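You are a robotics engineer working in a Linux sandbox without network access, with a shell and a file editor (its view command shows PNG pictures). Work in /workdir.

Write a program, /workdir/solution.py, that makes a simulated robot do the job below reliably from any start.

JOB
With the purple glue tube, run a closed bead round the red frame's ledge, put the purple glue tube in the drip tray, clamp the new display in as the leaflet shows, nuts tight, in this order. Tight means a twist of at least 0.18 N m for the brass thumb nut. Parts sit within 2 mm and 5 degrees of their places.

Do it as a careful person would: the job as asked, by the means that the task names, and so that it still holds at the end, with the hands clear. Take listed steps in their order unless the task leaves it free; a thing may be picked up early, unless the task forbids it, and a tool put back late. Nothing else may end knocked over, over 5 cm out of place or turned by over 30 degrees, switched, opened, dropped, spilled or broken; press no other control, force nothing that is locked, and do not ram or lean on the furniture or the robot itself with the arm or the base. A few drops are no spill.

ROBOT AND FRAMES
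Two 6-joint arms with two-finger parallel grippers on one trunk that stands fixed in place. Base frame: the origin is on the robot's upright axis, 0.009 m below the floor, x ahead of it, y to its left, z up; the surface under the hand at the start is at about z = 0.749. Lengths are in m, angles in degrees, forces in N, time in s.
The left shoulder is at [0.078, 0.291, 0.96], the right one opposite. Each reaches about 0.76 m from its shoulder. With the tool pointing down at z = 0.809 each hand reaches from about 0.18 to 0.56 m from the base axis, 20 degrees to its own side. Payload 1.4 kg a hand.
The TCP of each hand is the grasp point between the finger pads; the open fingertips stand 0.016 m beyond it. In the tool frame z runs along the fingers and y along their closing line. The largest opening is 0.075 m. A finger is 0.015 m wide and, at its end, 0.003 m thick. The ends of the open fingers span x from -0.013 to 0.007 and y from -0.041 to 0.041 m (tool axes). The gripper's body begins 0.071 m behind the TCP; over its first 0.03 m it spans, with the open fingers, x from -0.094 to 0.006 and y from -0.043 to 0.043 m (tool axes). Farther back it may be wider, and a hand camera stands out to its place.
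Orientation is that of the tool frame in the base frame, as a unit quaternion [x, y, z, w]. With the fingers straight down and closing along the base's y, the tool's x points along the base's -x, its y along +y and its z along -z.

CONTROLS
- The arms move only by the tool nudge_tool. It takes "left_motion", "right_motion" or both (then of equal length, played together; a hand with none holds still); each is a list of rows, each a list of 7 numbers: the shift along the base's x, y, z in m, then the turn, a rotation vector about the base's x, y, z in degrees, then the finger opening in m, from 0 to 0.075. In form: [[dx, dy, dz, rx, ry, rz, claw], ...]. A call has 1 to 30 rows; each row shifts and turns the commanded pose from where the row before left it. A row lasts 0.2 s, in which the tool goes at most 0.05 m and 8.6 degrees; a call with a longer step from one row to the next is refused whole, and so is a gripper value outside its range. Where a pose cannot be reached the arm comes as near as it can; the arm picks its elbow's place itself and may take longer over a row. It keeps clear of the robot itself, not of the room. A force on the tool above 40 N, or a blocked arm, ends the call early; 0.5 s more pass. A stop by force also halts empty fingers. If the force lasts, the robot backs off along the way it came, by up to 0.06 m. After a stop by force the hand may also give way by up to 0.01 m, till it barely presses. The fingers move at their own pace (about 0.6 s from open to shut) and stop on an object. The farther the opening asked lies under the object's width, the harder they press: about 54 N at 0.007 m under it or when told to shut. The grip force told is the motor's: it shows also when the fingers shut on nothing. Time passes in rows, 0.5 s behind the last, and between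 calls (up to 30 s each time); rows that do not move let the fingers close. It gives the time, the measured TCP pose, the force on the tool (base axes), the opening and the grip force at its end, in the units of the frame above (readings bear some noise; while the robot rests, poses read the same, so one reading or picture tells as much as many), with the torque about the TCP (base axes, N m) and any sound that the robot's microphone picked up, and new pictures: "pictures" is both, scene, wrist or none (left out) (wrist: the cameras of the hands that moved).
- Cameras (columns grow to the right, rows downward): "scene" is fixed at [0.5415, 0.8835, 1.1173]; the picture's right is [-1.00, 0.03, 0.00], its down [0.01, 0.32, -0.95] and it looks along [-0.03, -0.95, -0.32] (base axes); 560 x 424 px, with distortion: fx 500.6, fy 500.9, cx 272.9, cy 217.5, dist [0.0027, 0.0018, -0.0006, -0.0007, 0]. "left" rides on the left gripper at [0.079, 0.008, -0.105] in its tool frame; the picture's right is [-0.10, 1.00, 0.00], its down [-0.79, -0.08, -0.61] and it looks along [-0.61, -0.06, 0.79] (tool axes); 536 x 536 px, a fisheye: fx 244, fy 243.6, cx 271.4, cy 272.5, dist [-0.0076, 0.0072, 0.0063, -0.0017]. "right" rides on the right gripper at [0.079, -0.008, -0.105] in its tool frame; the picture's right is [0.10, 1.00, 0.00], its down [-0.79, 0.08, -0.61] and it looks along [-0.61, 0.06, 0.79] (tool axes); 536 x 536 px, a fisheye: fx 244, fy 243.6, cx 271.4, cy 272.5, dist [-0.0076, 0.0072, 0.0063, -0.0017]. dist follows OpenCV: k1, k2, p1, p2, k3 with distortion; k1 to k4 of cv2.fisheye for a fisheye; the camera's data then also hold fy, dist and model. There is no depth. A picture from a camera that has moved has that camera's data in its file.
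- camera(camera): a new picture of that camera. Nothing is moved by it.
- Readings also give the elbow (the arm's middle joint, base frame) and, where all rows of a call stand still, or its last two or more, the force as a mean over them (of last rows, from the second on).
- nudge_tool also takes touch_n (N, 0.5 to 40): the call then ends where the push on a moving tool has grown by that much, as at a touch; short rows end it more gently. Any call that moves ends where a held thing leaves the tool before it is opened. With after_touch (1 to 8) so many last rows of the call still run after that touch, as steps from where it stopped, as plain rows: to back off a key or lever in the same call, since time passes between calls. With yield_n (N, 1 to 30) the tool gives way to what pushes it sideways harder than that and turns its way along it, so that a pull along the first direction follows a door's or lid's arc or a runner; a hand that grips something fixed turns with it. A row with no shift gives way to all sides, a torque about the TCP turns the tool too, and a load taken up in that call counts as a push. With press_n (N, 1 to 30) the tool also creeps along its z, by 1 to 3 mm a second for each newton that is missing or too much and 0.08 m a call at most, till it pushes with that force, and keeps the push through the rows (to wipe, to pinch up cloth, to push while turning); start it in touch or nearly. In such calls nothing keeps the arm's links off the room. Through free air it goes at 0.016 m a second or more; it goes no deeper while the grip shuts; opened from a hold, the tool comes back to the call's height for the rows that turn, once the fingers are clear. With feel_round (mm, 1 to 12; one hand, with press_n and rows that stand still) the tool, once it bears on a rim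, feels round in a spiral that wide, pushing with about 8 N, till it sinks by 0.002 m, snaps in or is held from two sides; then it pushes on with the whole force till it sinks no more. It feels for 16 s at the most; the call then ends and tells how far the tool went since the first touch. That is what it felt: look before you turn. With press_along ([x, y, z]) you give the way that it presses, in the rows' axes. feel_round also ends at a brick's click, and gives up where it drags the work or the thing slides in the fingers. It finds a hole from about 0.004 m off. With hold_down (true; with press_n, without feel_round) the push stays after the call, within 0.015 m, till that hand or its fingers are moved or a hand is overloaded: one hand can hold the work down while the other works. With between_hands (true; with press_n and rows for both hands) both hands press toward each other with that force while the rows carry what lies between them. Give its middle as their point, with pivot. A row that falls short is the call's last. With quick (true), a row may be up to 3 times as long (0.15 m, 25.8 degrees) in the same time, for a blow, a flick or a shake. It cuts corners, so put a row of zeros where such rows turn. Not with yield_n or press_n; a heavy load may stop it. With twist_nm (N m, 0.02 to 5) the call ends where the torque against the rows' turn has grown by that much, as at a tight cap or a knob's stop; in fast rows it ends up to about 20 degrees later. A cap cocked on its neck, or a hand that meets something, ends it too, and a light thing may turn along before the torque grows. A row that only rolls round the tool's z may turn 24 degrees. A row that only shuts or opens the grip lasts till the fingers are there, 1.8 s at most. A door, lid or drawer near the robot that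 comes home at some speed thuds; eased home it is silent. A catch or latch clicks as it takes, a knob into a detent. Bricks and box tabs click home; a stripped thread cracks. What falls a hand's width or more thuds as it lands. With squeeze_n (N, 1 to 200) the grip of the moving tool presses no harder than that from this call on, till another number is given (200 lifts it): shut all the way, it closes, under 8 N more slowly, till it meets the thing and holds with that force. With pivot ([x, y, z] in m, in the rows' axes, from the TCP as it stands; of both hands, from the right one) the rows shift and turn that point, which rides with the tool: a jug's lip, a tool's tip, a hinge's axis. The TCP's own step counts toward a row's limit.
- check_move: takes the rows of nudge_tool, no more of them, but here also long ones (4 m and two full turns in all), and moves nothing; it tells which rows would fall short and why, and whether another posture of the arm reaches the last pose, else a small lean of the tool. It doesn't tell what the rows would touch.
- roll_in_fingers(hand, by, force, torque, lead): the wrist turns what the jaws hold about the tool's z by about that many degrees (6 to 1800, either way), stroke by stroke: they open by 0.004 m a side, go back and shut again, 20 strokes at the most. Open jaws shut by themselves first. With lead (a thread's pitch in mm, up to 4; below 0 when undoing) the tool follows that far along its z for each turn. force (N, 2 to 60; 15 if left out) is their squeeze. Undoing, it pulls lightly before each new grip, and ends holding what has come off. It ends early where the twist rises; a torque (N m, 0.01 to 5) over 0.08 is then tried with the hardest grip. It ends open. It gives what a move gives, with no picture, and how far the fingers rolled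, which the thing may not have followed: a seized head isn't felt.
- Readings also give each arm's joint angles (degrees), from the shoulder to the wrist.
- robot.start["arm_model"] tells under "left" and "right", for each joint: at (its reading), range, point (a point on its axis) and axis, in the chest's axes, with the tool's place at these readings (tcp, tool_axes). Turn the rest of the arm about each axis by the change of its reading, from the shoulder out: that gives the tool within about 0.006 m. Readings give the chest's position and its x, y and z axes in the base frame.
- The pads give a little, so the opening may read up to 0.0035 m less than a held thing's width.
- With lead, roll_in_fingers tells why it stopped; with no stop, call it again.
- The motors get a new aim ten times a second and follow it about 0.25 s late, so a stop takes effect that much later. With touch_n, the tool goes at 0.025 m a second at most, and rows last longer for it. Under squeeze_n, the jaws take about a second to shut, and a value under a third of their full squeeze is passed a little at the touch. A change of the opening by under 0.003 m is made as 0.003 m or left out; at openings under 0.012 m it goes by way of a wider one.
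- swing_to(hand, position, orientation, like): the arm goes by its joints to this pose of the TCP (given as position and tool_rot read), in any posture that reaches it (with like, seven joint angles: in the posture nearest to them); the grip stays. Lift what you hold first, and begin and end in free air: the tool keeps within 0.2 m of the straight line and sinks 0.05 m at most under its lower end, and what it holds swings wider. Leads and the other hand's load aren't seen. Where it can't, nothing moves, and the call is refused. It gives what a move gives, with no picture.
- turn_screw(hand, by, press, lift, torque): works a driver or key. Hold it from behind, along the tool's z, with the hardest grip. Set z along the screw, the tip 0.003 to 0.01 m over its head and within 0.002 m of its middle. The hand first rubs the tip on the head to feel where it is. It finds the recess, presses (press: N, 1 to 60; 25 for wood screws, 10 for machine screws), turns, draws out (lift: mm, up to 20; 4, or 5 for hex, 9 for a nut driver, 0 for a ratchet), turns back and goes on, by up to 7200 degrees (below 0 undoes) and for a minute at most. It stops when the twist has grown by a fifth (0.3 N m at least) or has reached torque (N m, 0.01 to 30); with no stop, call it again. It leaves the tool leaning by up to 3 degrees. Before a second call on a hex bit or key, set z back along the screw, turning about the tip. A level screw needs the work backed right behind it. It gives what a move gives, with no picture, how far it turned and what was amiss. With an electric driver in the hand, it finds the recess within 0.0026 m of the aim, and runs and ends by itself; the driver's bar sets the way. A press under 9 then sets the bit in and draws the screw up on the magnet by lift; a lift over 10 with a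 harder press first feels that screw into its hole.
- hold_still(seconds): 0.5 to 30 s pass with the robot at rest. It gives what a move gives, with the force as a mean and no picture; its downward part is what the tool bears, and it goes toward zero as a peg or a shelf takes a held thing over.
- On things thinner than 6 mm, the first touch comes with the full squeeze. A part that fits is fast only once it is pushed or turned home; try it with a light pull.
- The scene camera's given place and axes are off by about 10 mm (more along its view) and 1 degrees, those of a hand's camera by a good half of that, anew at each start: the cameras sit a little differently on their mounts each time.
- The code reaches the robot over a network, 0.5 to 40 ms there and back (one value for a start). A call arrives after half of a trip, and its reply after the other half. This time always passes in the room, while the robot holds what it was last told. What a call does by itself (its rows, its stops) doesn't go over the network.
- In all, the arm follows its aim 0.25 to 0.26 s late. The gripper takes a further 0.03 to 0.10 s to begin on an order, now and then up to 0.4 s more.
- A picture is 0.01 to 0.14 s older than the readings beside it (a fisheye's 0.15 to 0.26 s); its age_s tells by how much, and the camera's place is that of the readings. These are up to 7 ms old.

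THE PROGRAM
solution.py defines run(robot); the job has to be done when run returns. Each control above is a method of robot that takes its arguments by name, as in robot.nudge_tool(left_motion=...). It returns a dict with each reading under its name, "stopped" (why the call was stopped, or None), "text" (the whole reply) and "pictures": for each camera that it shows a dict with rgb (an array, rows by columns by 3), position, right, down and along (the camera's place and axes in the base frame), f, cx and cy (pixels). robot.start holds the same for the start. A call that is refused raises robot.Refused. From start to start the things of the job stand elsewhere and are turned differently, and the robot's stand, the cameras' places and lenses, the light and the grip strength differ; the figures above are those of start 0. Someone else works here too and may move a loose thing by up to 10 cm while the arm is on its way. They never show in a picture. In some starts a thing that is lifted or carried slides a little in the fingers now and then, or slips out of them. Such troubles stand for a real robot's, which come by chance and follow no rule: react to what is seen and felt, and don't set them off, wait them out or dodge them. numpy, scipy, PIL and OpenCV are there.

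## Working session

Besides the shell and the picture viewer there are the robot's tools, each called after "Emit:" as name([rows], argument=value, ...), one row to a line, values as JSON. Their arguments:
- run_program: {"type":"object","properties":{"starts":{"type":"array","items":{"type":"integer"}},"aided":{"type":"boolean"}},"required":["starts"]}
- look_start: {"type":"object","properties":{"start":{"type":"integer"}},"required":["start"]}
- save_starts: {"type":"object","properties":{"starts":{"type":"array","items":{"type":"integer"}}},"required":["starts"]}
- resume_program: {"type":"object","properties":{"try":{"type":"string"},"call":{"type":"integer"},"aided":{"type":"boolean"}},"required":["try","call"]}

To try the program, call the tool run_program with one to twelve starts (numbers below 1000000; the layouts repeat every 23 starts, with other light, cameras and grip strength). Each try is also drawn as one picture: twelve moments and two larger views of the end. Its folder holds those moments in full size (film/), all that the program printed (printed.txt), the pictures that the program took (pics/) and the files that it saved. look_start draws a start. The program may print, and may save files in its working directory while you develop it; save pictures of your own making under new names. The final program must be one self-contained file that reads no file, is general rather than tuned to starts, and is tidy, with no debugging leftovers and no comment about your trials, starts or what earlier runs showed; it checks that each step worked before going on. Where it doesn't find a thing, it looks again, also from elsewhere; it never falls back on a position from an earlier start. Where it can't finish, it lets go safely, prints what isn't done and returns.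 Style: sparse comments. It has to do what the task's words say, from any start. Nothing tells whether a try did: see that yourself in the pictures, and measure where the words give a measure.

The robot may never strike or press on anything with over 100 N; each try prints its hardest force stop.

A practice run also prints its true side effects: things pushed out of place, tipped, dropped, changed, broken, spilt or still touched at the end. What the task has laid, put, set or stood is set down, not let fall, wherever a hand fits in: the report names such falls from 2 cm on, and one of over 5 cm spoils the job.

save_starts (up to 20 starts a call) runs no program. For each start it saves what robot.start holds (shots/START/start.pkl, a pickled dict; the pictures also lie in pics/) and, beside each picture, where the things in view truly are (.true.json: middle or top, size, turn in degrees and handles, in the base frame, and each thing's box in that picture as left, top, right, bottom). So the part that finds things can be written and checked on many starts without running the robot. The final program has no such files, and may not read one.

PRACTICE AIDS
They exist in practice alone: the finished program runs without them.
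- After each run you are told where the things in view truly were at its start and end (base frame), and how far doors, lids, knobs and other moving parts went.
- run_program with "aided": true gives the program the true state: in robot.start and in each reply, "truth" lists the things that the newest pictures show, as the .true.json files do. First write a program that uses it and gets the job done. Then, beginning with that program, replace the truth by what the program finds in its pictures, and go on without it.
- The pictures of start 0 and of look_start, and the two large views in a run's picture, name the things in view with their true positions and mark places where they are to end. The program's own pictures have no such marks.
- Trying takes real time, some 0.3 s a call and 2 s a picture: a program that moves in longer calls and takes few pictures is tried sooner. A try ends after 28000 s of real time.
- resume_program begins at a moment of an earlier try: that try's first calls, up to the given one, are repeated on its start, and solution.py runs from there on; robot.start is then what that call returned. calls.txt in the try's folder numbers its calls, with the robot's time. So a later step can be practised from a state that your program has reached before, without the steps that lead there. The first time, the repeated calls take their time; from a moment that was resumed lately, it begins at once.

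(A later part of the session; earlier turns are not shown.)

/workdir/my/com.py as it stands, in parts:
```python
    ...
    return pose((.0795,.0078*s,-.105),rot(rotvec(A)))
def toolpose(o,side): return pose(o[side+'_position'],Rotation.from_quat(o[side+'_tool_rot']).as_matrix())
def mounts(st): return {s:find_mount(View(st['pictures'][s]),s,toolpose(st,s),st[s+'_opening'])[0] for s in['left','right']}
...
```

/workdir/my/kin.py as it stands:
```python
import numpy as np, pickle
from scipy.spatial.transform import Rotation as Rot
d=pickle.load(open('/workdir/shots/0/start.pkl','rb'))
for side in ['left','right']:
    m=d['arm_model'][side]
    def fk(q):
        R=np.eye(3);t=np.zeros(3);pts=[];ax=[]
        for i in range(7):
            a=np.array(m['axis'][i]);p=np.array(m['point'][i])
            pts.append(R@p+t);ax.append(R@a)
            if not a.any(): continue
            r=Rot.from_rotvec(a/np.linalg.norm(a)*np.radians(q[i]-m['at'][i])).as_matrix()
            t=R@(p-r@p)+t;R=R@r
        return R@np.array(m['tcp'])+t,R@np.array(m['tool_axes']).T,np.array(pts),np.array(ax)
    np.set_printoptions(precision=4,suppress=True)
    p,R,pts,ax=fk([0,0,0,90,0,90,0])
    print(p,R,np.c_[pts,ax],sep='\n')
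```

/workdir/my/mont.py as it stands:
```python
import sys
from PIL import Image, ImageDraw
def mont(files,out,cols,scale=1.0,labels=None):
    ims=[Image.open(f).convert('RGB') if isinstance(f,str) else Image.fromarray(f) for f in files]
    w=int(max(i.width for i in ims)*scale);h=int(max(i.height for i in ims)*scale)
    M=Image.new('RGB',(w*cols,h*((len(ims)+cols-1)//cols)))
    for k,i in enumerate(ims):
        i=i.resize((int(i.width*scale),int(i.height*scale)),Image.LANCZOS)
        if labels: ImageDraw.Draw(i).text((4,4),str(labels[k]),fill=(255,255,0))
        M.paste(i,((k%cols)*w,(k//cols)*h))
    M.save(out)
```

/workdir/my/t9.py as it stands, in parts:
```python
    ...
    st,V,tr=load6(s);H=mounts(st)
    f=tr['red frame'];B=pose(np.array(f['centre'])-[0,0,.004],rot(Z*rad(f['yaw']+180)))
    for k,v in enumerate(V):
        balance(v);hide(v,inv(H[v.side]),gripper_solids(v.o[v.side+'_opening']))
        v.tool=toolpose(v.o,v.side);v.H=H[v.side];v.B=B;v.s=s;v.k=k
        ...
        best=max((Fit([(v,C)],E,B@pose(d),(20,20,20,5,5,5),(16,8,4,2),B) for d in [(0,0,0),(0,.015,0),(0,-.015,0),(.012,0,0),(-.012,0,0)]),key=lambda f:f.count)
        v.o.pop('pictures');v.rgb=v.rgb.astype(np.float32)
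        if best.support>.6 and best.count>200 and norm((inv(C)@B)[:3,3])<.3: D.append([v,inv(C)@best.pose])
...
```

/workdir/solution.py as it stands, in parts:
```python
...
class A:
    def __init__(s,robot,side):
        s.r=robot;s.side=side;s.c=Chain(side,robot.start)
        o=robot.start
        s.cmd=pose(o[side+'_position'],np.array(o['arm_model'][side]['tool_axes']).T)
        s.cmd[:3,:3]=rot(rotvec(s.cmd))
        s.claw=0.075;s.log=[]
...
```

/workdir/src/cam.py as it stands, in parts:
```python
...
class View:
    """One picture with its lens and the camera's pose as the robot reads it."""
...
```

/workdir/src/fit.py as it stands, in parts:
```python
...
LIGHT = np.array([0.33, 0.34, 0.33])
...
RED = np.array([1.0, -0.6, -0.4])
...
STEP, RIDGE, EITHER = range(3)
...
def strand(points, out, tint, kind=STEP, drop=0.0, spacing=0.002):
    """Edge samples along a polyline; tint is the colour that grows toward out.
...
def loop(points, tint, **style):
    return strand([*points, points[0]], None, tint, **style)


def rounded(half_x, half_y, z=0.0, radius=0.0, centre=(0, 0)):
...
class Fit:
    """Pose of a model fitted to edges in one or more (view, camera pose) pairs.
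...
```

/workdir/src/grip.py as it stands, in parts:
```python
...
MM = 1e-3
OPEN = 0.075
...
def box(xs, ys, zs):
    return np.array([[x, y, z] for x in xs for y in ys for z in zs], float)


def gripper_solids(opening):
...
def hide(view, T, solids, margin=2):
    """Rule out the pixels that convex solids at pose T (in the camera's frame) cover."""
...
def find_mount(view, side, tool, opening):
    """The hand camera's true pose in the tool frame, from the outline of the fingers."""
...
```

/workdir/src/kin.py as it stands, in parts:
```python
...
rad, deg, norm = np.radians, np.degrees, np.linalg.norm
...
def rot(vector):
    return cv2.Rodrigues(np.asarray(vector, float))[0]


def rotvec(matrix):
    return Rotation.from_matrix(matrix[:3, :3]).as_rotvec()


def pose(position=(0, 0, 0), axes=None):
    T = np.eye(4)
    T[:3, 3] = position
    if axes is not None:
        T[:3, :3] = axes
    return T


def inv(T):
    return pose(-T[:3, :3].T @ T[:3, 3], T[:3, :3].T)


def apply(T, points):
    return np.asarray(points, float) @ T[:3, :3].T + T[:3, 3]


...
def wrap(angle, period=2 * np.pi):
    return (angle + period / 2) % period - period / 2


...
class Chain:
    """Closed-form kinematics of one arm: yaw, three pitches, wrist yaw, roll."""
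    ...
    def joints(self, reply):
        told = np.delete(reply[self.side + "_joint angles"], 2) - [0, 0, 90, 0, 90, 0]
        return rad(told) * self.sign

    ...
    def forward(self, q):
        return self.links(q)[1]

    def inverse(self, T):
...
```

View /workdir/my/m0.png

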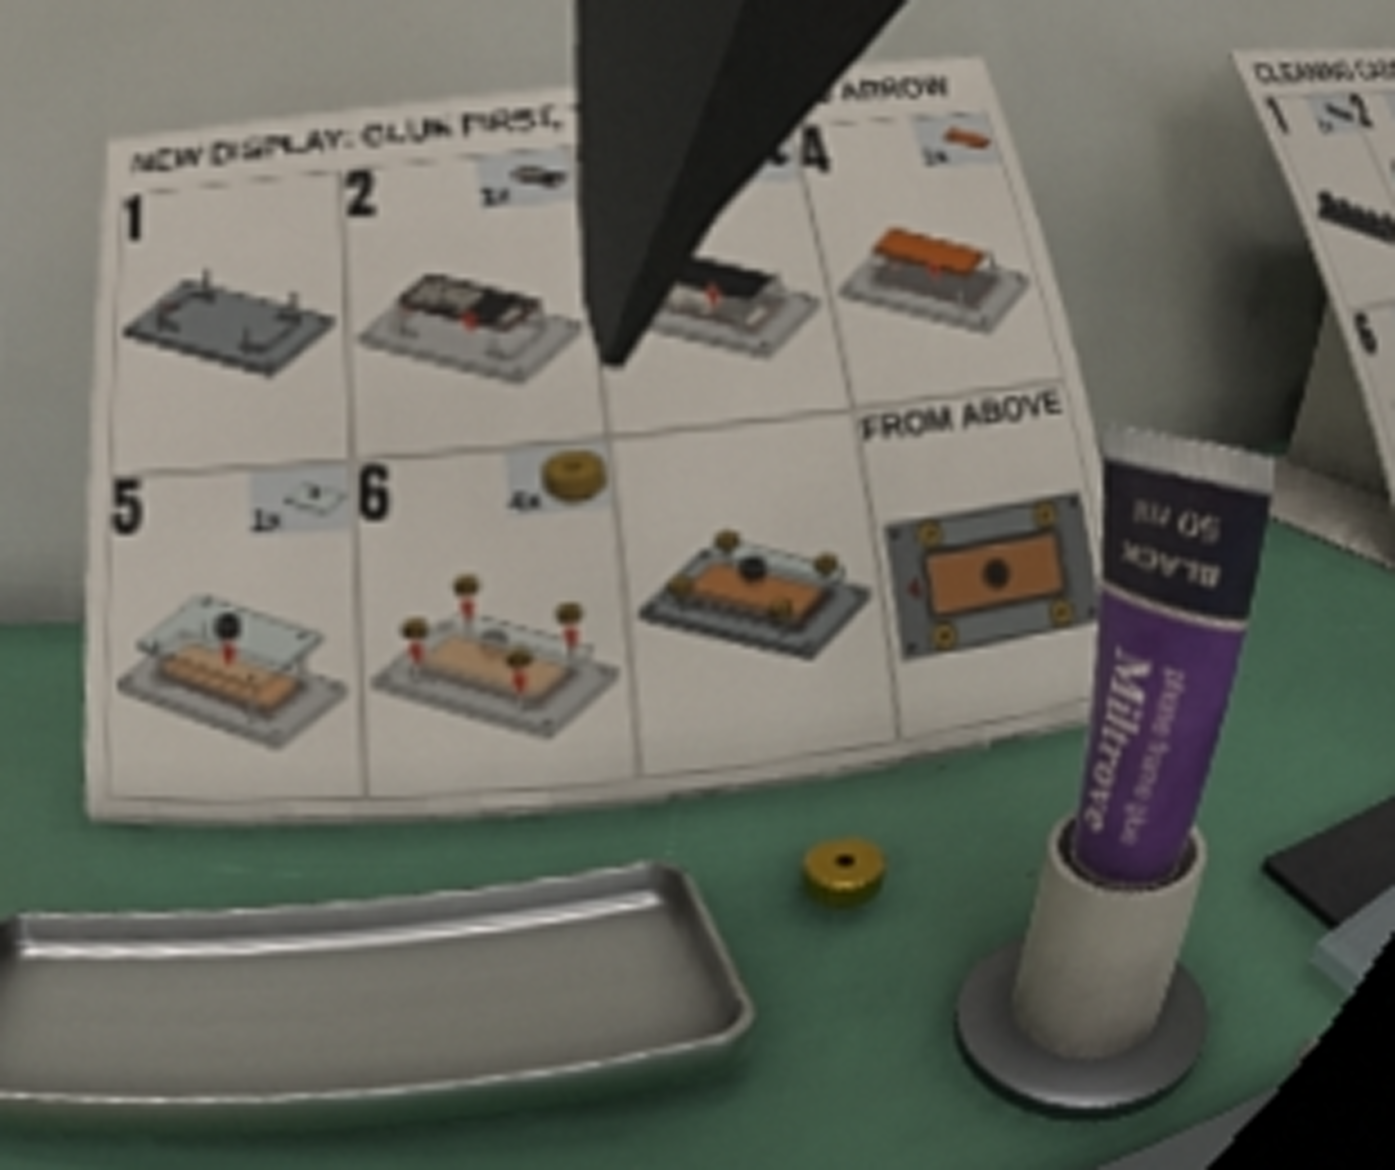

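```bash
cd /workdir && cat > src/arm.py <<'E'


# ----------------------------------------------------------------- one arm

DOWN = np.diag([-1.0, 1, -1])


def facing(azimuth, tilt=0.0, lean=0.0):
    """Tool axes: fingers down, tipped outward by tilt and sideways by lean, seen along azimuth."""
    return rot(Z * azimuth) @ rot(X * lean) @ rot(-Y * tilt) @ DOWN


def moved(T, shift):
    return pose(T[:3, 3] + shift, T[:3, :3])


def gap(A, B, point=(0, 0, 0)):
    """Shift of a point that rides along, and turn, that lead from pose A to pose B."""
    return np.r_[apply(B, point) - apply(A, point), rotvec(B @ inv(A))]


def between(A, B, share):
    step = gap(A, B) * share
    return pose(A[:3, 3] + step[:3], rot(step[3:]) @ A[:3, :3])


class Arm:
    """Commands one soft arm in joint space and keeps track of where its tool truly is."""

    BAND = rad([0.4, 1.35, 1.0, 0.9, 0.7, 0.5])
    REST = rad([0.2, 0.7, 0.5, 0.5, 0.35, 0.3])
    YIELD = np.array([0.3, 0.65, 0.58, 0.4, 0.38, 0.36])

    def __init__(self, robot, side):
        start = robot.start
        self.robot, self.side = robot, side
        self.chain = Chain(side, start)
        self.offset = np.zeros(6)
        self.local = np.zeros(6)
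        self.q = self.chain.joints(start)
        self.slack = np.zeros(6)
        self.log = []
        self.note(start)
        self.aim = self.read
        self.claw = OPEN
        self.stick = rad([[0.2, 0.8, 0.5, 0.2, 0.5, 0.3], [0.2, 1.75, 1.15, 0.2, 0.5, 0.3]])
        self.mount, _ = find_mount(View(start["pictures"][side]), side, self.read, self.opening)

    def note(self, reply):
        self.reply = reply
        self.opening = reply[self.side + "_opening"]
        self.read = pose(reply[self.side + "_position"], Rotation.from_quat(reply[self.side + "_tool_rot"]).as_matrix())
        q = self.chain.joints(reply)
        J = self.jacobian(q)[:3]
        q += J.T @ np.linalg.solve(J @ J.T + 0.02 * np.eye(3), self.read[:3, 3] - self.chain.forward(q)[:3, 3])
        self.q = q

    def jacobian(self, q, point=(0, 0, 0)):
        T = self.chain.forward(q)
        return np.stack([gap(T, self.chain.forward(q + 1e-5 * d), point) / 1e-5 for d in np.eye(6)], 1)

    def place(self, q):
        return self.chain.forward(q + self.offset + self.local)

    @property
    def tool(self):
        return self.place(self.q)

    def solve(self, T, margin=0.0):
        q = self.chain.inverse(T)
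        if q is None:
            return None
        q = q - self.offset - self.local
        return q if (q > Chain.LOW + margin).all() and (q < Chain.HIGH - margin).all() else None

    def send(self, path, **options):
        for first in range(0, len(path), 30):
            rows = []
            for q in path[first:first + 30]:
                T = self.chain.forward(q)
                step = gap(self.aim, T)
                rows.append([*step[:3].tolist(), *deg(step[3:]).tolist(), float(self.claw)])
                self.aim = T
            self.note(self.robot.nudge_tool(**{self.side + "_motion": rows}, **options))
            self.log.append((np.array(path[first:first + 30]), self.claw, self.reply))
            if self.reply["stopped"]:
                print("STOP", self.reply["stopped"])
                return False
        return True

    def aimed(self):
        return self.chain.inverse(self.aim)

    def steps(self, a, b, speed=1.0):
        poses = [self.chain.forward(a + (b - a) * t) for t in np.linspace(0, 1, 9)]
        gaps = np.array([gap(A, B) for A, B in zip(poses, poses[1:])])
        count = math.ceil(8 * max(norm(gaps[:, :3], axis=1).max() / 0.04, norm(gaps[:, 3:], axis=1).max() / rad(8)) / speed + 1e-6)
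        return [a + (b - a) * (k + 1) / count for k in range(count)]

    def go(self, *goals, speed=1.0, rest=2, **options):
        path = [self.aimed()]
        for q in goals:
            path += self.steps(path[-1], q, speed)
        return self.send(path[1:] + path[-1:] * rest, **options)

    def glide(self, T, speed=0.03, rest=2, **options):
        """A straight move, with each joint led by its friction band."""
        A = self.tool
        step = gap(A, T)
        count = max(2, math.ceil(max(norm(step[:3]) / (0.2 * speed), norm(step[3:]) / rad(5))))
        path = [self.solve(between(A, T, k / count)) for k in range(count + 1)]
        rows = [b + 0.8 * self.BAND * np.tanh((b - a) * count / (0.5 * self.BAND)) for a, b in zip(path, path[1:])]
        return self.send(rows + rows[-1:] * rest, **options)

    def grip(self, opening, rows=4, **options):
        self.claw = opening
        return self.send([self.aimed()] * rows, **options)

    def pulse(self, change, **options):
        way = np.sign(change)
        side = (way < 0).astype(int), np.arange(6)
        rest = self.q + way * self.REST
        kick = way * np.minimum(self.stick[side] + abs(change) / self.YIELD, rad(4))
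        before = self.q
        self.send([rest, rest + kick, rest, rest], **options)
        short = (change - (self.q - before)) * way
        self.stick[side] += np.clip(0.4 * short / self.YIELD, -rad(0.2), rad(0.2))

    def settle(self, T, point=(0, 0, 0), within=0.0005, turn=rad(0.7), tries=12):
        weight = np.repeat([1 / within, 1 / turn], 3)
        for k in range(tries):
            error = gap(self.tool, T, point) * weight
            if norm(error[:3]) < 1 and norm(error[3:]) < 1:
                return k
            J = self.jacobian(self.q, point) * weight[:, None]
            scatter = rad([0.06, 0.13, 0.16, 0.08, 0.08, 0.08])
            best = None
            for mask in range(1, 64):
                used = (mask >> np.arange(6)) & 1 > 0
                change = np.zeros(6)
                change[used] = np.linalg.lstsq(J[:, used], error, rcond=None)[0]
                cost = norm(error - J @ change) ** 2 + 0.3 * norm(J * scatter * used) ** 2
                if best is None or cost < best[0]:
                    best = cost, change
            self.pulse(best[1] * min(1, rad(0.9) / abs(best[1]).max()))
        return tries

    def look(self):
        reply = self.robot.camera(camera=self.side)
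        self.shot = reply
        if self.side + "_position" in reply:
            self.note(reply)
        view = View(reply["pictures"][self.side])
        hide(view, inv(self.mount), gripper_solids(self.opening))
        self.log.append(("look", self.q, self.aim, self.tool, self.opening, reply))
        return view
E
cat > src/press.py <<'E'


# --------------------------------------------------------------- the press

LEDGE_Z = 0.0059
TABLE_Z = -0.0115
STUDS = np.array([[x, y, 0.0355] for x, y in ((0.05, 0.066), (-0.05, -0.066), (0.05, -0.066), (-0.05, 0.066))])


def patch(xs, ys):
    return box(xs, ys, [LEDGE_Z / MM])[[3, 1, 0, 2]] * MM


BASE_EDGES = np.concatenate([
    loop(rounded(0.0653, 0.1109), np.array([-0.5, 0.65, -0.5]), drop=0.0009, spacing=0.0035),
    strand(np.array([[8.7, 87.3, 0], [0, 97.55, 0], [-8.7, 87.3, 0]]) * MM, None, -RED, spacing=0.0026)])
FRAME_EDGES = np.concatenate([
    loop(rounded(0.0349, 0.0775, 0.0068, 0.0079), RED, kind=RIDGE, spacing=0.0035),
    loop(patch((-28.7, 28.65), (-56.55, -9.1)), LIGHT, spacing=0.0026),
    strand(patch((14.07, 27.41), (-69.86, -57.05))[[1, 2, 3, 0]], None, LIGHT, spacing=0.003),
    strand(patch((-28.36, -10.53), (3.58, 31.31))[[2, 3, 0, 1]], None, LIGHT, spacing=0.0026)])
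PRESS_EDGES = np.concatenate([BASE_EDGES, FRAME_EDGES])
E
cat > my/xbase.py <<'E'

import pickle
np.set_printoptions(precision=2,suppress=True,linewidth=170)
class Rig:
    def __init__(s,robot):
        s.robot=robot
        s.arms={k:Arm(robot,k) for k in('left','right')}
        s.L,s.R=s.arms['left'],s.arms['right']
        s.truth=robot.start['truth']
        s.tr={t['name']:t for t in s.truth}
        f=s.tr['red frame']
        s.press=pose(np.array(f['centre'])-[0,0,.004],rot(Z*rad(f['yaw']+180)))
        s.seen={'left':[],'right':[]}
        s.edges=PRESS_EDGES
    def dump(s,name='log.pkl'):
        r=s.robot
        d={k:{n:v for n,v in a.__dict__.items() if n not in('robot','chain')} for k,a in s.arms.items()}
        pickle.dump((r.start,d,{n:v for n,v in s.__dict__.items() if n not in('robot','arms','L','R')}),open(name,'wb'))
    @classmethod
    def load(cls,robot,name):
        st,d,rest=pickle.load(open(name,'rb'))
        s=cls.__new__(cls);s.__dict__.update(rest);s.robot=robot;s.arms={}
        for k in d:
            a=Arm.__new__(Arm);a.__dict__.update(d[k]);a.robot=robot;a.chain=Chain(k,st);a.log=[];s.arms[k]=a
        s.L,s.R=s.arms['left'],s.arms['right']
        return s
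    def park(s,a):
        k=1 if a.side=='left' else -1
        a.go(a.solve(pose((0.25,0.38*k,0.98),facing(rad(20*k),rad(5)))),rest=0)
    def sight(s,a,wide=False,solids=None,v=None):
        v=v or a.look();C=a.tool@a.mount
        if solids: hide(v,inv(a.mount),solids)
        if wide: f=max((Fit([(v,C)],s.edges,s.press@pose(d),(20,20,20,5,5,5),(16,8,4,2),s.press) for d in [(0,0,0),(0,.015,0),(0,-.015,0),(.012,0,0),(-.012,0,0)]),key=lambda f:f.count)
        else: f=Fit([(v,C)],s.edges,s.press,(5,5,5,1.5,1.5,1.5),(6,3,2))
        T=s.press@inv(f.pose)@a.tool
        g=gap(a.tool,T)
        print('sight',a.side,f.count,round(f.support,2),g[:3]*1000,deg(g[3:]))
        if f.support<.5: return v
        s.seen[a.side].append((a.q,T))
        def res(x): return np.r_[np.ravel([gap(a.chain.forward(q+x),T)/np.repeat([.001,rad(.25)],3) for q,T in s.seen[a.side]]),x/rad(2)]
        a.offset=least_squares(res,a.offset).x
        a.local=np.zeros(6)
        J=a.jacobian(a.q+a.offset)/np.repeat([.0002,rad(.15)],3)[:,None]
        a.local=np.linalg.solve(J.T@J+np.eye(6)/rad(.5)**2,J.T@(gap(a.tool,T)/np.repeat([.0002,rad(.15)],3)))
        return v
    def azimuth(s,a,p):
        d=np.asarray(p)[:2]-a.chain.foot[:2];return math.atan2(d[1],d[0])
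    def show(s,a,*names):
        for t in a.shot.get('truth',[]):
            if any(n in t['name'] for n in names): print('   TRUE',t['name'],apply(inv(s.press),t.get('centre',t.get('top')))*1000,round(wrap(t['yaw']-deg(rotvec(s.press)[2]),360)),t.get('tilt'),{k:v for k,v in t.items() if k not in('name','centre','yaw','tilt','size','box','foot_top_z')})
E
cat > my/e5.py <<'E'
def run(robot):
    g=Rig(robot);a=g.L
    g.park(g.R)
    P=g.press[:3,3];az=g.azimuth(a,P)
    for d,t,da in [((0.03,0,.17),5,0),((0.02,0.05,.12),20,20),((-0.02,0.0,.11),40,-10)]:
        a.go(a.solve(pose(P+d,facing(az+rad(da),rad(t)))));g.sight(a,True)
    t=g.tr['purple glue tube'];tip=np.array(t['centre'])-[0,0,.0765]
    G=pose(tip+[0,0,.095],facing(rad(t['yaw']),rad(55)))
    back=rot(Z*rad(t['yaw']))@[-.06,0,.02]
    a.go(a.solve(moved(G,back)));g.sight(a)
    a.glide(G);print(gap(a.tool,G)*1000);print(a.settle(G,within=.001));print(gap(a.tool,G)*1000)
    a.look();g.show(a,'glue')
    a.grip(0,rows=8,squeeze_n=5);print(a.reply['text'])
    a.look();g.show(a,'glue')
    a.glide(moved(G,[0,0,.08]),.04);a.look();g.show(a,'glue');print(a.shot['text'])
    robot.camera(camera='scene')
    g.dump()
E
cat > my/mk.sh <<'E'
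#!/bin/bash
cd /workdir; cat src/kin.py src/cam.py src/fit.py src/grip.py src/arm.py src/press.py my/xbase.py my/$1.py > solution.py
E
chmod +x my/mk.sh; my/mk.sh e5; python -c "import solution"
```

```text
(no output)
```

Emit:
run_program(starts=[21], aided=true)

```text
start 21: the program ran to its end; ended at 26 s after 19 calls; force stops 0; side effects: dp glue is still touched; picture: runs/008_start21/film.png
truly, at the start (base frame, m): purple glue tube middle [0.571, -0.009, 0.827], turned -19.0 degrees; red frame middle [0.411, 0.048, 0.754], turned -179.0 degrees; drip top [0.555, 0.175, 0.742], turned -73.0 degrees; new display middle [0.298, 0.295, 0.752], turned 179.0 degrees; rubber press pad middle [0.403, 0.293, 0.755], turned -91.0 degrees; clear press plate middle [0.541, -0.16, 0.768], turned 13.0 degrees; brass thumb nut middle [0.346, -0.326, 0.745], turned 74.0 degrees; brass thumb nut middle [0.286, -0.042, 0.745], turned 67.0 degrees; brass thumb nut middle [0.272, -0.234, 0.745], turned 43.0 degrees; brass thumb nut middle [0.314, 0.129, 0.745], turned 165.0 degrees; clamp rest middle [0.443, -0.187, 0.745], turned -93.0 degrees; display rest middle [0.348, 0.294, 0.745], turned -91.0 degrees; drip tray middle [0.555, 0.175, 0.747], turned -73.0 degrees; glue stand middle [0.571, -0.009, 0.769], turned -109.0 degrees; teal mister middle [0.448, -0.417, 0.793], turned -89.0 degrees; blue swab tube middle [0.548, -0.4, 0.779], turned -89.0 degrees
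truly, at the end (base frame, m): purple glue tube middle [0.565, -0.008, 0.891], turned -21.0 degrees; red frame middle [0.411, 0.048, 0.754], turned -179.0 degrees; drip top [0.555, 0.175, 0.742], turned -73.0 degrees; new display middle [0.298, 0.295, 0.752], turned 179.0 degrees; rubber press pad middle [0.403, 0.293, 0.755], turned -91.0 degrees; clear press plate middle [0.541, -0.16, 0.768], turned 13.0 degrees; brass thumb nut middle [0.346, -0.326, 0.745], turned 74.0 degrees; brass thumb nut middle [0.286, -0.042, 0.745], turned 67.0 degrees; brass thumb nut middle [0.272, -0.234, 0.745], turned 43.0 degrees; brass thumb nut middle [0.314, 0.129, 0.745], turned 165.0 degrees; glue stand middle [0.571, -0.009, 0.769], turned -109.0 degrees; leaflet middle [0.775, 0.076, 0.871], turned -97.0 degrees; drip tray middle [0.555, 0.175, 0.747], turned -73.0 degrees; clamp rest middle [0.443, -0.187, 0.745], turned -93.0 degrees; cleaning caddy middle [0.329, -0.499, 0.755], turned -89.0 degrees; teal mister middle [0.448, -0.417, 0.793], turned -89.0 degrees
sight left 450 0.99 [-0.66  0.48 -1.74] [ 0.72 -1.31  3.47]
sight left 449 0.99 [-3.14 -0.6  -0.63] [ 0.39  1.28 -1.42]
sight left 425 0.99 [5.09 0.48 1.45] [ 0.08 -0.64  0.8 ]
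sight left 98 0.97 [-1.31 -0.59  2.06] [-0.02 -0.08 -1.22]
[ 1.52  0.28 -0.54  2.55  1.65  6.78]
3
[ 0.1   0.55 -0.8   6.08  8.02  2.84]
   TRUE purple glue tube [158.98 -59.78  77.  ] -20 180 {}
   TRUE glue stand [158.98 -59.78  19.  ] -110 0 {}
clock: 23.1
left_position: [0.5746, -0.0118, 0.8453]
left_tool_rot: [0.165, 0.871, -0.076, 0.457]
left_contact_force: [-0.5, 0.6, 1.1]
left_mean force: [-0.91, 0.55, 0.72]
left_moment: [-0.03, 0.0, 0.02]
left_opening: 0.0187
left_finger_force: 4.2
left_joint angles: [33.8, 46.6, 0.0, 86.1, -7.2, 101.3, 6.6]
left_elbow: [0.2358, 0.182, 1.1411]
right_position: [0.2507, -0.3809, 0.9806]
right_tool_rot: [0.174, 0.984, -0.011, 0.036]
right_contact_force: [3.1, -0.2, 2.1]
right_mean force: [2.63, -0.28, 1.52]
right_moment: [-0.02, 0.07, -0.07]
right_opening: 0.075
right_finger_force: 0.0
right_joint angles: [-22.2, -8.6, 0.0, 111.8, 72.5, 90.3, -2.2]
right_elbow: [0.042, -0.2929, 1.2212]
left joints allow a turn about the tool's z of: [120.0, -110.0]
chest position: [0.0, -0.0001, 0.9599]
chest axes: [[1.0, 0.0, 0.0], [0.0, 1.0, 0.0], [0.0, 0.0, 1.0]]
   TRUE purple glue tube [156.95 -61.75  78.  ] -22 176 {}
   TRUE glue stand [158.98 -59.78  19.  ] -110 0 {}
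   TRUE purple glue tube [153.   -58.68 141.  ] -22 175 {}
   TRUE glue stand [158.98 -59.78  19.  ] -110 0 {}
taken
```

```bash
cd /workdir && cat > my/pm.py <<'E'
import glob,sys
sys.path.insert(0,'/workdir/my')
from mont import mont
from PIL import Image
import numpy as np
# usage: pm.py rundir cols scale [slice] [crop x0,y0,x1,y1 (upright)] [pattern]
d=sys.argv[1];pat=sys.argv[6] if len(sys.argv)>6 else '*'
fs=sorted(glob.glob(f'/workdir/runs/{d}/pics/{pat}.png'),key=lambda f:(int(f.split('/')[-1].split('_')[0]),f))
if len(sys.argv)>4 and sys.argv[4]!='-':
    s=sys.argv[4]
    fs=eval(f'fs[{s}]') if ':' in s else [fs[int(i)] for i in s.split(',')]
ims=[np.array(Image.open(f).convert('RGB')) for f in fs]
ims=[i[::-1,::-1].copy() if 'scene' not in f else i for i,f in zip(ims,fs)]
if len(sys.argv)>5 and sys.argv[5]!='-':
    x0,y0,x1,y1=map(int,sys.argv[5].split(','));ims=[i[y0:y1,x0:x1].copy() for i in ims]
mont(ims,'/workdir/my/m0.png',int(sys.argv[2]),float(sys.argv[3]),[f.split('/')[-1] for f in fs]);print(len(fs))
E
python my/pm.py 008_start21 3 1.0 -6:
```

```text
6
```

View /workdir/my/m0.png

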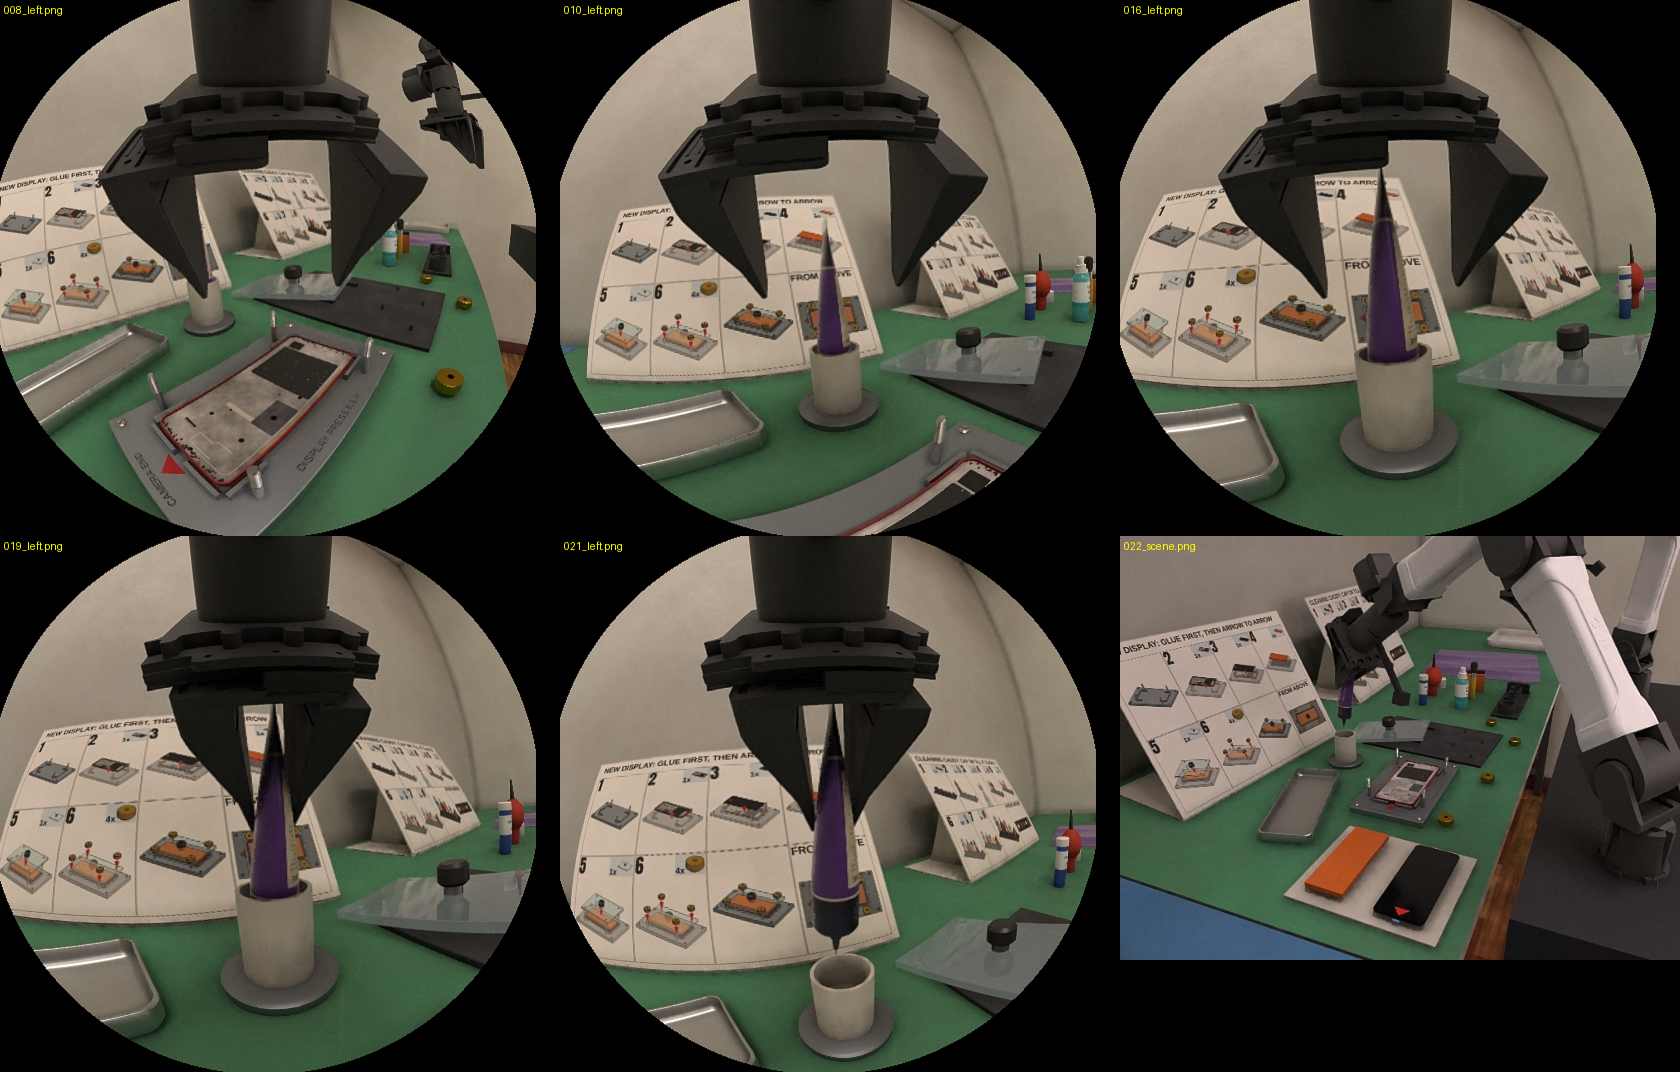

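```bash
cd /workdir && cat runs/008_start21/calls.txt | cut -c1-150; python - <<'E'
import pickle,numpy as np
st,d,r=pickle.load(open('runs/008_start21/log.pkl','rb'))
for l in d['left']['log']:
    o=l[-1]
    if 'left_position' in o: print(o['clock'],o['left_position'],o['left_opening'],o['left_finger_force'],o['left_contact_force'])
    else: print(o.keys(), o['pictures']['left'].keys())
E
cat > my/e6.py <<'E'
def run(robot):
    g=Rig.load(robot,'/workdir/runs/008_start21/log.pkl');a=g.L
    T=a.tool
    a.glide(moved(T,[0,0,.02]),.04)
    P=g.press[:3,3]
    T=pose(P+[0,.04,.14],T[:3,:3]);a.glide(T,.06)
    T=moved(T,[0,0,-.025]);a.glide(T,.02);g.sight(a);g.show(a,'tube')
    for n in [8,12,16,20,25,30,40,60]:
        a.grip(0,rows=10,squeeze_n=n);o=a.reply;print(n,o['left_opening'],o['left_finger_force'],[l for l in o['text'].split('\n') if not l.startswith(('left','right','chest'))])
        a.look();g.show(a,'glue tube','bead')
    robot.camera(camera='scene')
    g.dump()
E
my/mk.sh e6
```

```text
1 2.5 s nudge_tool
2 4.4 s nudge_tool
3 4.4 s camera
4 6.0 s nudge_tool
5 6.0 s camera
6 8.0 s nudge_tool
7 8.0 s camera
8 9.8 s nudge_tool
9 9.9 s camera
10 13.2 s nudge_tool
11 14.5 s nudge_tool
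12 15.9 s nudge_tool
13 17.2 s nudge_tool
14 17.2 s camera
15 23.1 s nudge_tool
16 23.1 s camera
17 26.1 s nudge_tool
18 26.1 s camera
19 26.1 s camera
4.4 [0.4441, 0.0522, 0.9211] 0.075 0.2 [-5.3, 4.2, -1.2]
dict_keys(['stopped', 'text', 'taken', 'truth', 'pictures']) dict_keys(['position', 'right', 'down', 'along', 'f', 'cx', 'cy', 'fy', 'dist', 'model', 'age_s', 'rgb'])
6.0 [0.4305, 0.0934, 0.8631] 0.075 0.1 [3.6, -3.0, 0.4]
dict_keys(['stopped', 'text', 'taken', 'truth', 'pictures']) dict_keys(['position', 'right', 'down', 'along', 'f', 'cx', 'cy', 'fy', 'dist', 'model', 'age_s', 'rgb'])
8.0 [0.4004, 0.0481, 0.8572] 0.075 0.0 [3.7, -1.9, -0.4]
dict_keys(['stopped', 'text', 'taken', 'truth', 'pictures']) dict_keys(['position', 'right', 'down', 'along', 'f', 'cx', 'cy', 'fy', 'dist', 'model', 'age_s', 'rgb'])
9.8 [0.5131, 0.0143, 0.8669] 0.075 0.1 [-2.8, 2.8, 0.3]
dict_keys(['stopped', 'text', 'taken', 'truth', 'pictures']) dict_keys(['position', 'right', 'down', 'along', 'f', 'cx', 'cy', 'fy', 'dist', 'model', 'age_s', 'rgb'])
13.2 [0.5732, -0.0114, 0.8451] 0.075 0.0 [-4.6, 2.6, 0.5]
14.5 [0.5743, -0.0115, 0.8463] 0.075 0.1 [-0.1, -1.2, 0.9]
15.9 [0.5737, -0.012, 0.846] 0.075 0.1 [-1.9, 0.5, 0.6]
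17.2 [0.5747, -0.0117, 0.8453] 0.075 0.1 [-0.2, -1.0, 1.0]
dict_keys(['stopped', 'text', 'taken', 'truth', 'pictures']) dict_keys(['position', 'right', 'down', 'along', 'f', 'cx', 'cy', 'fy', 'dist', 'model', 'age_s', 'rgb'])
23.1 [0.5746, -0.0118, 0.8453] 0.0187 4.2 [-0.5, 0.6, 1.1]
dict_keys(['stopped', 'text', 'taken', 'truth', 'pictures']) dict_keys(['position', 'right', 'down', 'along', 'f', 'cx', 'cy', 'fy', 'dist', 'model', 'age_s', 'rgb'])
26.1 [0.5707, -0.0085, 0.9102] 0.0187 4.8 [0.7, 0.2, -2.9]
dict_keys(['stopped', 'text', 'taken', 'truth', 'pictures']) dict_keys(['position', 'right', 'down', 'along', 'f', 'cx', 'cy', 'fy', 'dist', 'model', 'age_s', 'rgb'])
```

Emit:
resume_program(try="008_start21", call=19, aided=true)

```text
start 21: the program ran to its end; ended at 54 s after 21 calls; force stops 0; side effects: dp glue is still touched; picture: runs/009_start21/film.png
truly, at the start (base frame, m): purple glue tube middle [0.571, -0.009, 0.827], turned -19.0 degrees; red frame middle [0.411, 0.048, 0.754], turned -179.0 degrees; drip top [0.555, 0.175, 0.742], turned -73.0 degrees; new display middle [0.298, 0.295, 0.752], turned 179.0 degrees; rubber press pad middle [0.403, 0.293, 0.755], turned -91.0 degrees; clear press plate middle [0.541, -0.16, 0.768], turned 13.0 degrees; brass thumb nut middle [0.346, -0.326, 0.745], turned 74.0 degrees; brass thumb nut middle [0.286, -0.042, 0.745], turned 67.0 degrees; brass thumb nut middle [0.272, -0.234, 0.745], turned 43.0 degrees; brass thumb nut middle [0.314, 0.129, 0.745], turned 165.0 degrees; clamp rest middle [0.443, -0.187, 0.745], turned -93.0 degrees; display rest middle [0.348, 0.294, 0.745], turned -91.0 degrees; drip tray middle [0.555, 0.175, 0.747], turned -73.0 degrees; glue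 stand middle [0.571, -0.009, 0.769], turned -109.0 degrees; teal mister middle [0.448, -0.417, 0.793], turned -89.0 degrees; blue swab tube middle [0.548, -0.4, 0.779], turned -89.0 degrees
truly, at the end (base frame, m): purple glue tube middle [0.408, 0.091, 0.841], turned -20.0 degrees; red frame middle [0.411, 0.048, 0.754], turned -179.0 degrees; drip top [0.555, 0.175, 0.742], turned -73.0 degrees; new display middle [0.298, 0.295, 0.752], turned 179.0 degrees; rubber press pad middle [0.403, 0.293, 0.755], turned -91.0 degrees; clear press plate middle [0.541, -0.16, 0.768], turned 13.0 degrees; brass thumb nut middle [0.346, -0.326, 0.745], turned 74.0 degrees; brass thumb nut middle [0.286, -0.042, 0.745], turned 67.0 degrees; brass thumb nut middle [0.272, -0.234, 0.745], turned 43.0 degrees; brass thumb nut middle [0.314, 0.129, 0.745], turned 165.0 degrees; drip tray middle [0.555, 0.175, 0.747], turned -73.0 degrees; glue stand middle [0.571, -0.009, 0.769], turned -109.0 degrees; display rest middle [0.348, 0.294, 0.745], turned -91.0 degrees; cleaning caddy middle [0.329, -0.499, 0.755], turned -89.0 degrees; teal mister middle [0.448, -0.417, 0.793], turned -89.0 degrees; yellow lens brush middle [0.439, -0.497, 0.791], turned -89.0 degrees
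sight left 398 0.92 [ 2.72 -1.59  0.17] [-0.35 -0.12  0.39]
   TRUE purple glue tube [-1.27 42.03 94.  ] -21 176 {}
8 0.018 7.7 ['clock: 36.4']
   TRUE purple glue tube [-1.27 42.03 93.  ] -21 175 {}
12 0.018 7.6 ['clock: 39.0']
   TRUE purple glue tube [-1.27 42.03 93.  ] -21 175 {}
16 0.0173 12.8 ['clock: 41.5']
   TRUE purple glue tube [-2.25 43.05 91.  ] -21 175 {}
20 0.0168 20.8 ['clock: 44.0']
   TRUE purple glue tube [-2.25 43.05 91.  ] -21 175 {}
25 0.0168 22.6 ['clock: 46.6']
   TRUE purple glue tube [-2.25 43.05 91.  ] -21 175 {}
30 0.0165 27.7 ['clock: 49.1']
   TRUE purple glue tube [-2.25 43.05 91.  ] -21 175 {}
40 0.0165 33.3 ['clock: 51.6']
   TRUE purple glue tube [-2.25 43.05 91.  ] -21 175 {}
60 0.015 56.5 ['clock: 54.2']
   TRUE purple glue tube [-2.25 43.05 91.  ] -21 175 {}
```

```bash
cd /workdir && python my/pm.py 009_start21 3 2.2 -10:-1 150,330,400,520
```

```text
9
```

View /workdir/my/m0.png

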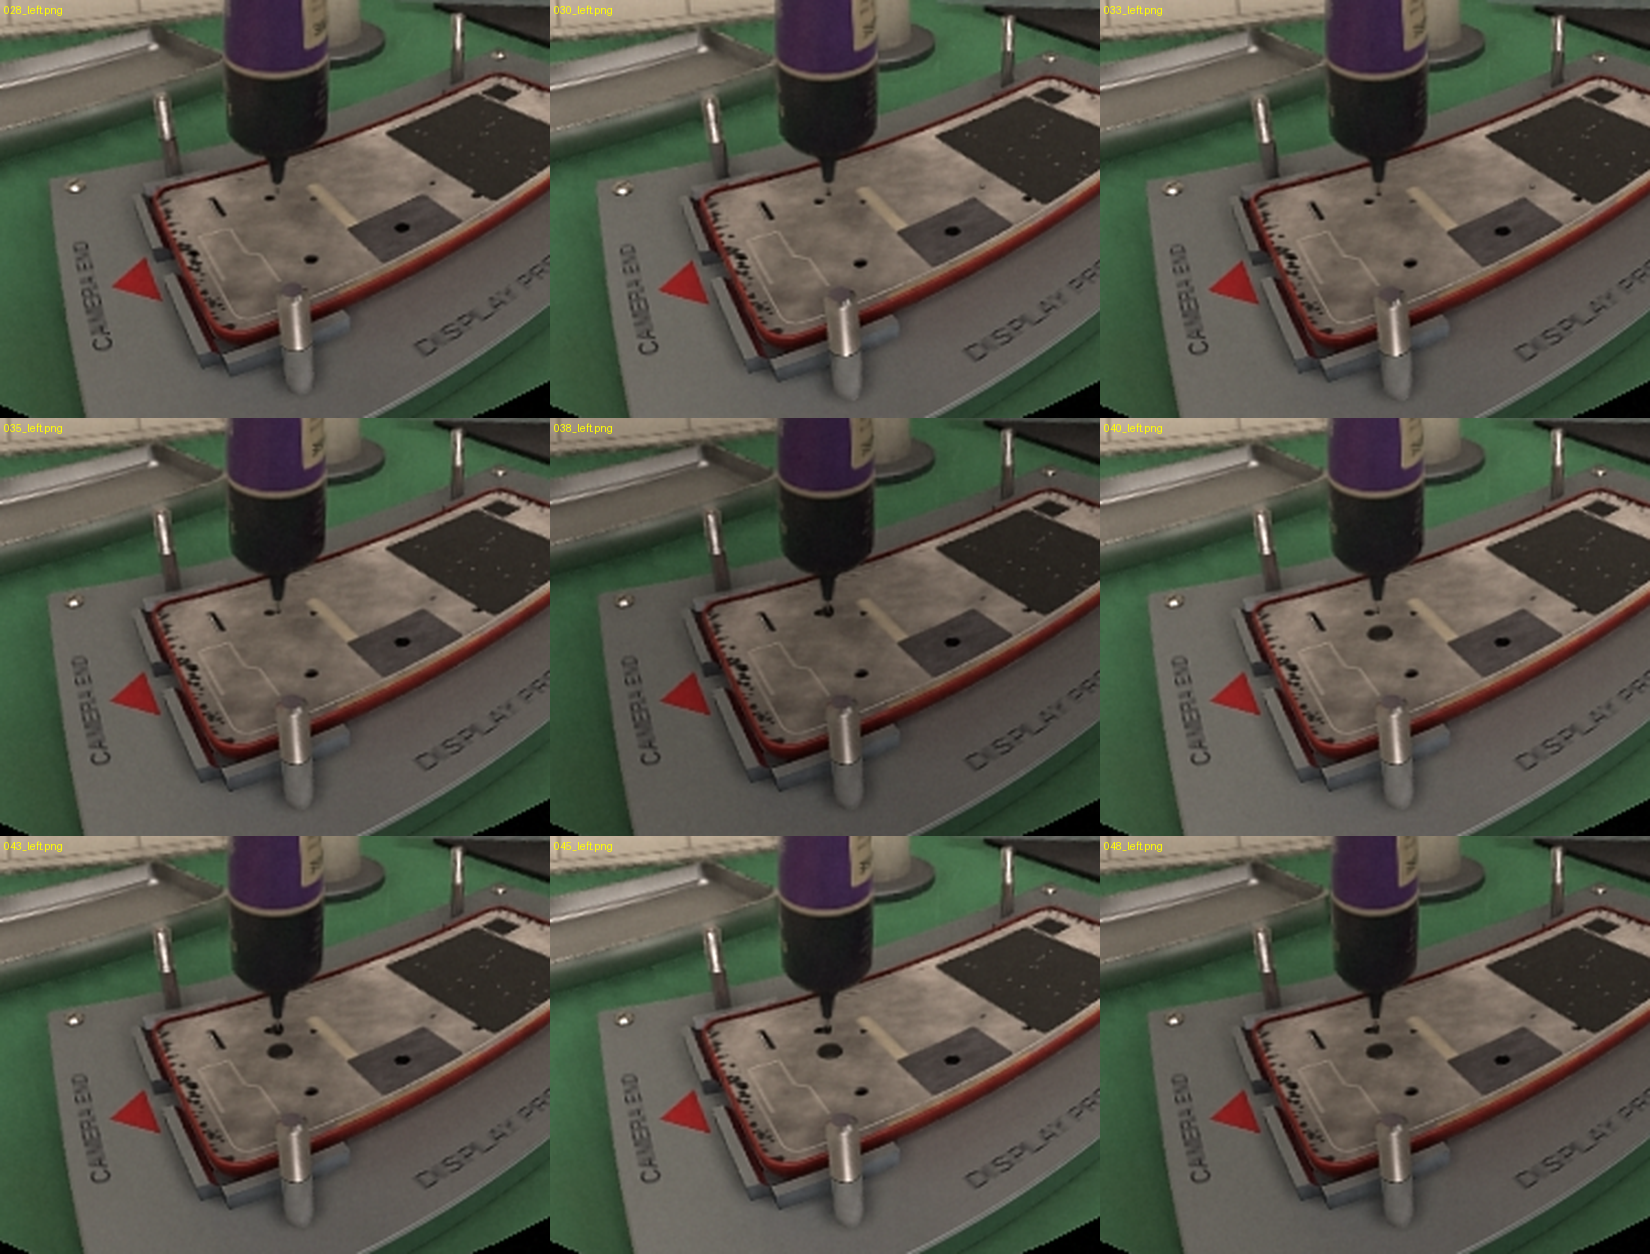

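```bash
cd /workdir
cat > my/e6.py <<'E'
def run(robot):
    g=Rig.load(robot,'/workdir/runs/008_start21/log.pkl');a=g.L;b=g.R
    T=a.tool
    a.grip(0,squeeze_n=8)
    a.glide(moved(T,[0,0,.02]),.04)
    P=g.press[:3,3]
    T=pose(P+[0,-.02,.14],T[:3,:3]);a.glide(T,.06)
    T=moved(T,[0,0,-.02]);a.glide(T,.02);g.sight(a);g.show(a,'tube')
    for d,az,t in [((0,-.16,.12),40,30),((0.0,-.13,.09),50,40),((.04,-.115,.06),30,50),((.07,-.11,.05),20,52),((.08,-.10,.04),10,52),((-.02,-.12,.05),70,52)]:
        b.go(b.solve(pose(P+d,facing(rad(az),rad(t)))),speed=.5);g.sight(b,True)
    g.sight(a)
    robot.camera(camera='scene')
    g.dump()
E
my/mk.sh e6
```

```text
(no output)
```

Emit:
resume_program(try="008_start21", call=19, aided=true)

```text
start 21: the program ran to its end; ended at 51 s after 19 calls; force stops 0; side effects: dp glue is still touched; picture: runs/010_start21/film.png
truly, at the start (base frame, m): purple glue tube middle [0.571, -0.009, 0.827], turned -19.0 degrees; red frame middle [0.411, 0.048, 0.754], turned -179.0 degrees; drip top [0.555, 0.175, 0.742], turned -73.0 degrees; new display middle [0.298, 0.295, 0.752], turned 179.0 degrees; rubber press pad middle [0.403, 0.293, 0.755], turned -91.0 degrees; clear press plate middle [0.541, -0.16, 0.768], turned 13.0 degrees; brass thumb nut middle [0.346, -0.326, 0.745], turned 74.0 degrees; brass thumb nut middle [0.286, -0.042, 0.745], turned 67.0 degrees; brass thumb nut middle [0.272, -0.234, 0.745], turned 43.0 degrees; brass thumb nut middle [0.314, 0.129, 0.745], turned 165.0 degrees; clamp rest middle [0.443, -0.187, 0.745], turned -93.0 degrees; display rest middle [0.348, 0.294, 0.745], turned -91.0 degrees; drip tray middle [0.555, 0.175, 0.747], turned -73.0 degrees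; glue stand middle [0.571, -0.009, 0.769], turned -109.0 degrees; teal mister middle [0.448, -0.417, 0.793], turned -89.0 degrees; blue swab tube middle [0.548, -0.4, 0.779], turned -89.0 degrees
truly, at the end (base frame, m): purple glue tube middle [0.409, 0.03, 0.846], turned -20.0 degrees; red frame middle [0.411, 0.048, 0.754], turned -179.0 degrees; drip top [0.555, 0.175, 0.742], turned -73.0 degrees; new display middle [0.298, 0.295, 0.752], turned 179.0 degrees; rubber press pad middle [0.403, 0.293, 0.755], turned -91.0 degrees; clear press plate middle [0.541, -0.16, 0.768], turned 13.0 degrees; brass thumb nut middle [0.346, -0.326, 0.745], turned 74.0 degrees; brass thumb nut middle [0.286, -0.042, 0.745], turned 67.0 degrees; brass thumb nut middle [0.272, -0.234, 0.745], turned 43.0 degrees; brass thumb nut middle [0.314, 0.129, 0.745], turned 165.0 degrees; clamp rest middle [0.443, -0.187, 0.745], turned -93.0 degrees; glue stand middle [0.571, -0.009, 0.769], turned -109.0 degrees; drip tray middle [0.555, 0.175, 0.747], turned -73.0 degrees; display rest middle [0.348, 0.294, 0.745], turned -91.0 degrees; leaflet middle [0.775, 0.076, 0.871], turned -97.0 degrees; blue swab tube middle [0.548, -0.4, 0.779], turned -89.0 degrees
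sight left 374 0.95 [ 2.78 -1.46  0.05] [-0.22 -0.22  0.5 ]
   TRUE purple glue tube [ -2.31 -17.96  96.  ] -22 175 {}
sight right 389 0.88 [  1.01  -9.24 -10.02] [-2.84  3.51 -0.68]
sight right 412 0.93 [ 0.3  -1.12 -0.62] [0.05 0.38 0.05]
sight right 423 0.93 [0.7  0.71 4.33] [ 0.24 -0.13  0.45]
sight right 298 0.78 [1.31 1.09 1.84] [0.3  0.11 0.36]
sight right 228 0.84 [ 1.06 -0.45  1.72] [-0.16 -0.25 -0.11]
sight right 386 0.86 [-3.81  3.01 -4.52] [-0.76  0.92 -0.21]
sight left 373 0.95 [ 0.1  -0.13 -0.06] [-0.08 -0.13 -0.01]
```

```bash
cd /workdir && python my/pm.py 010_start21 3 1 -7:-1
```

```text
6
```

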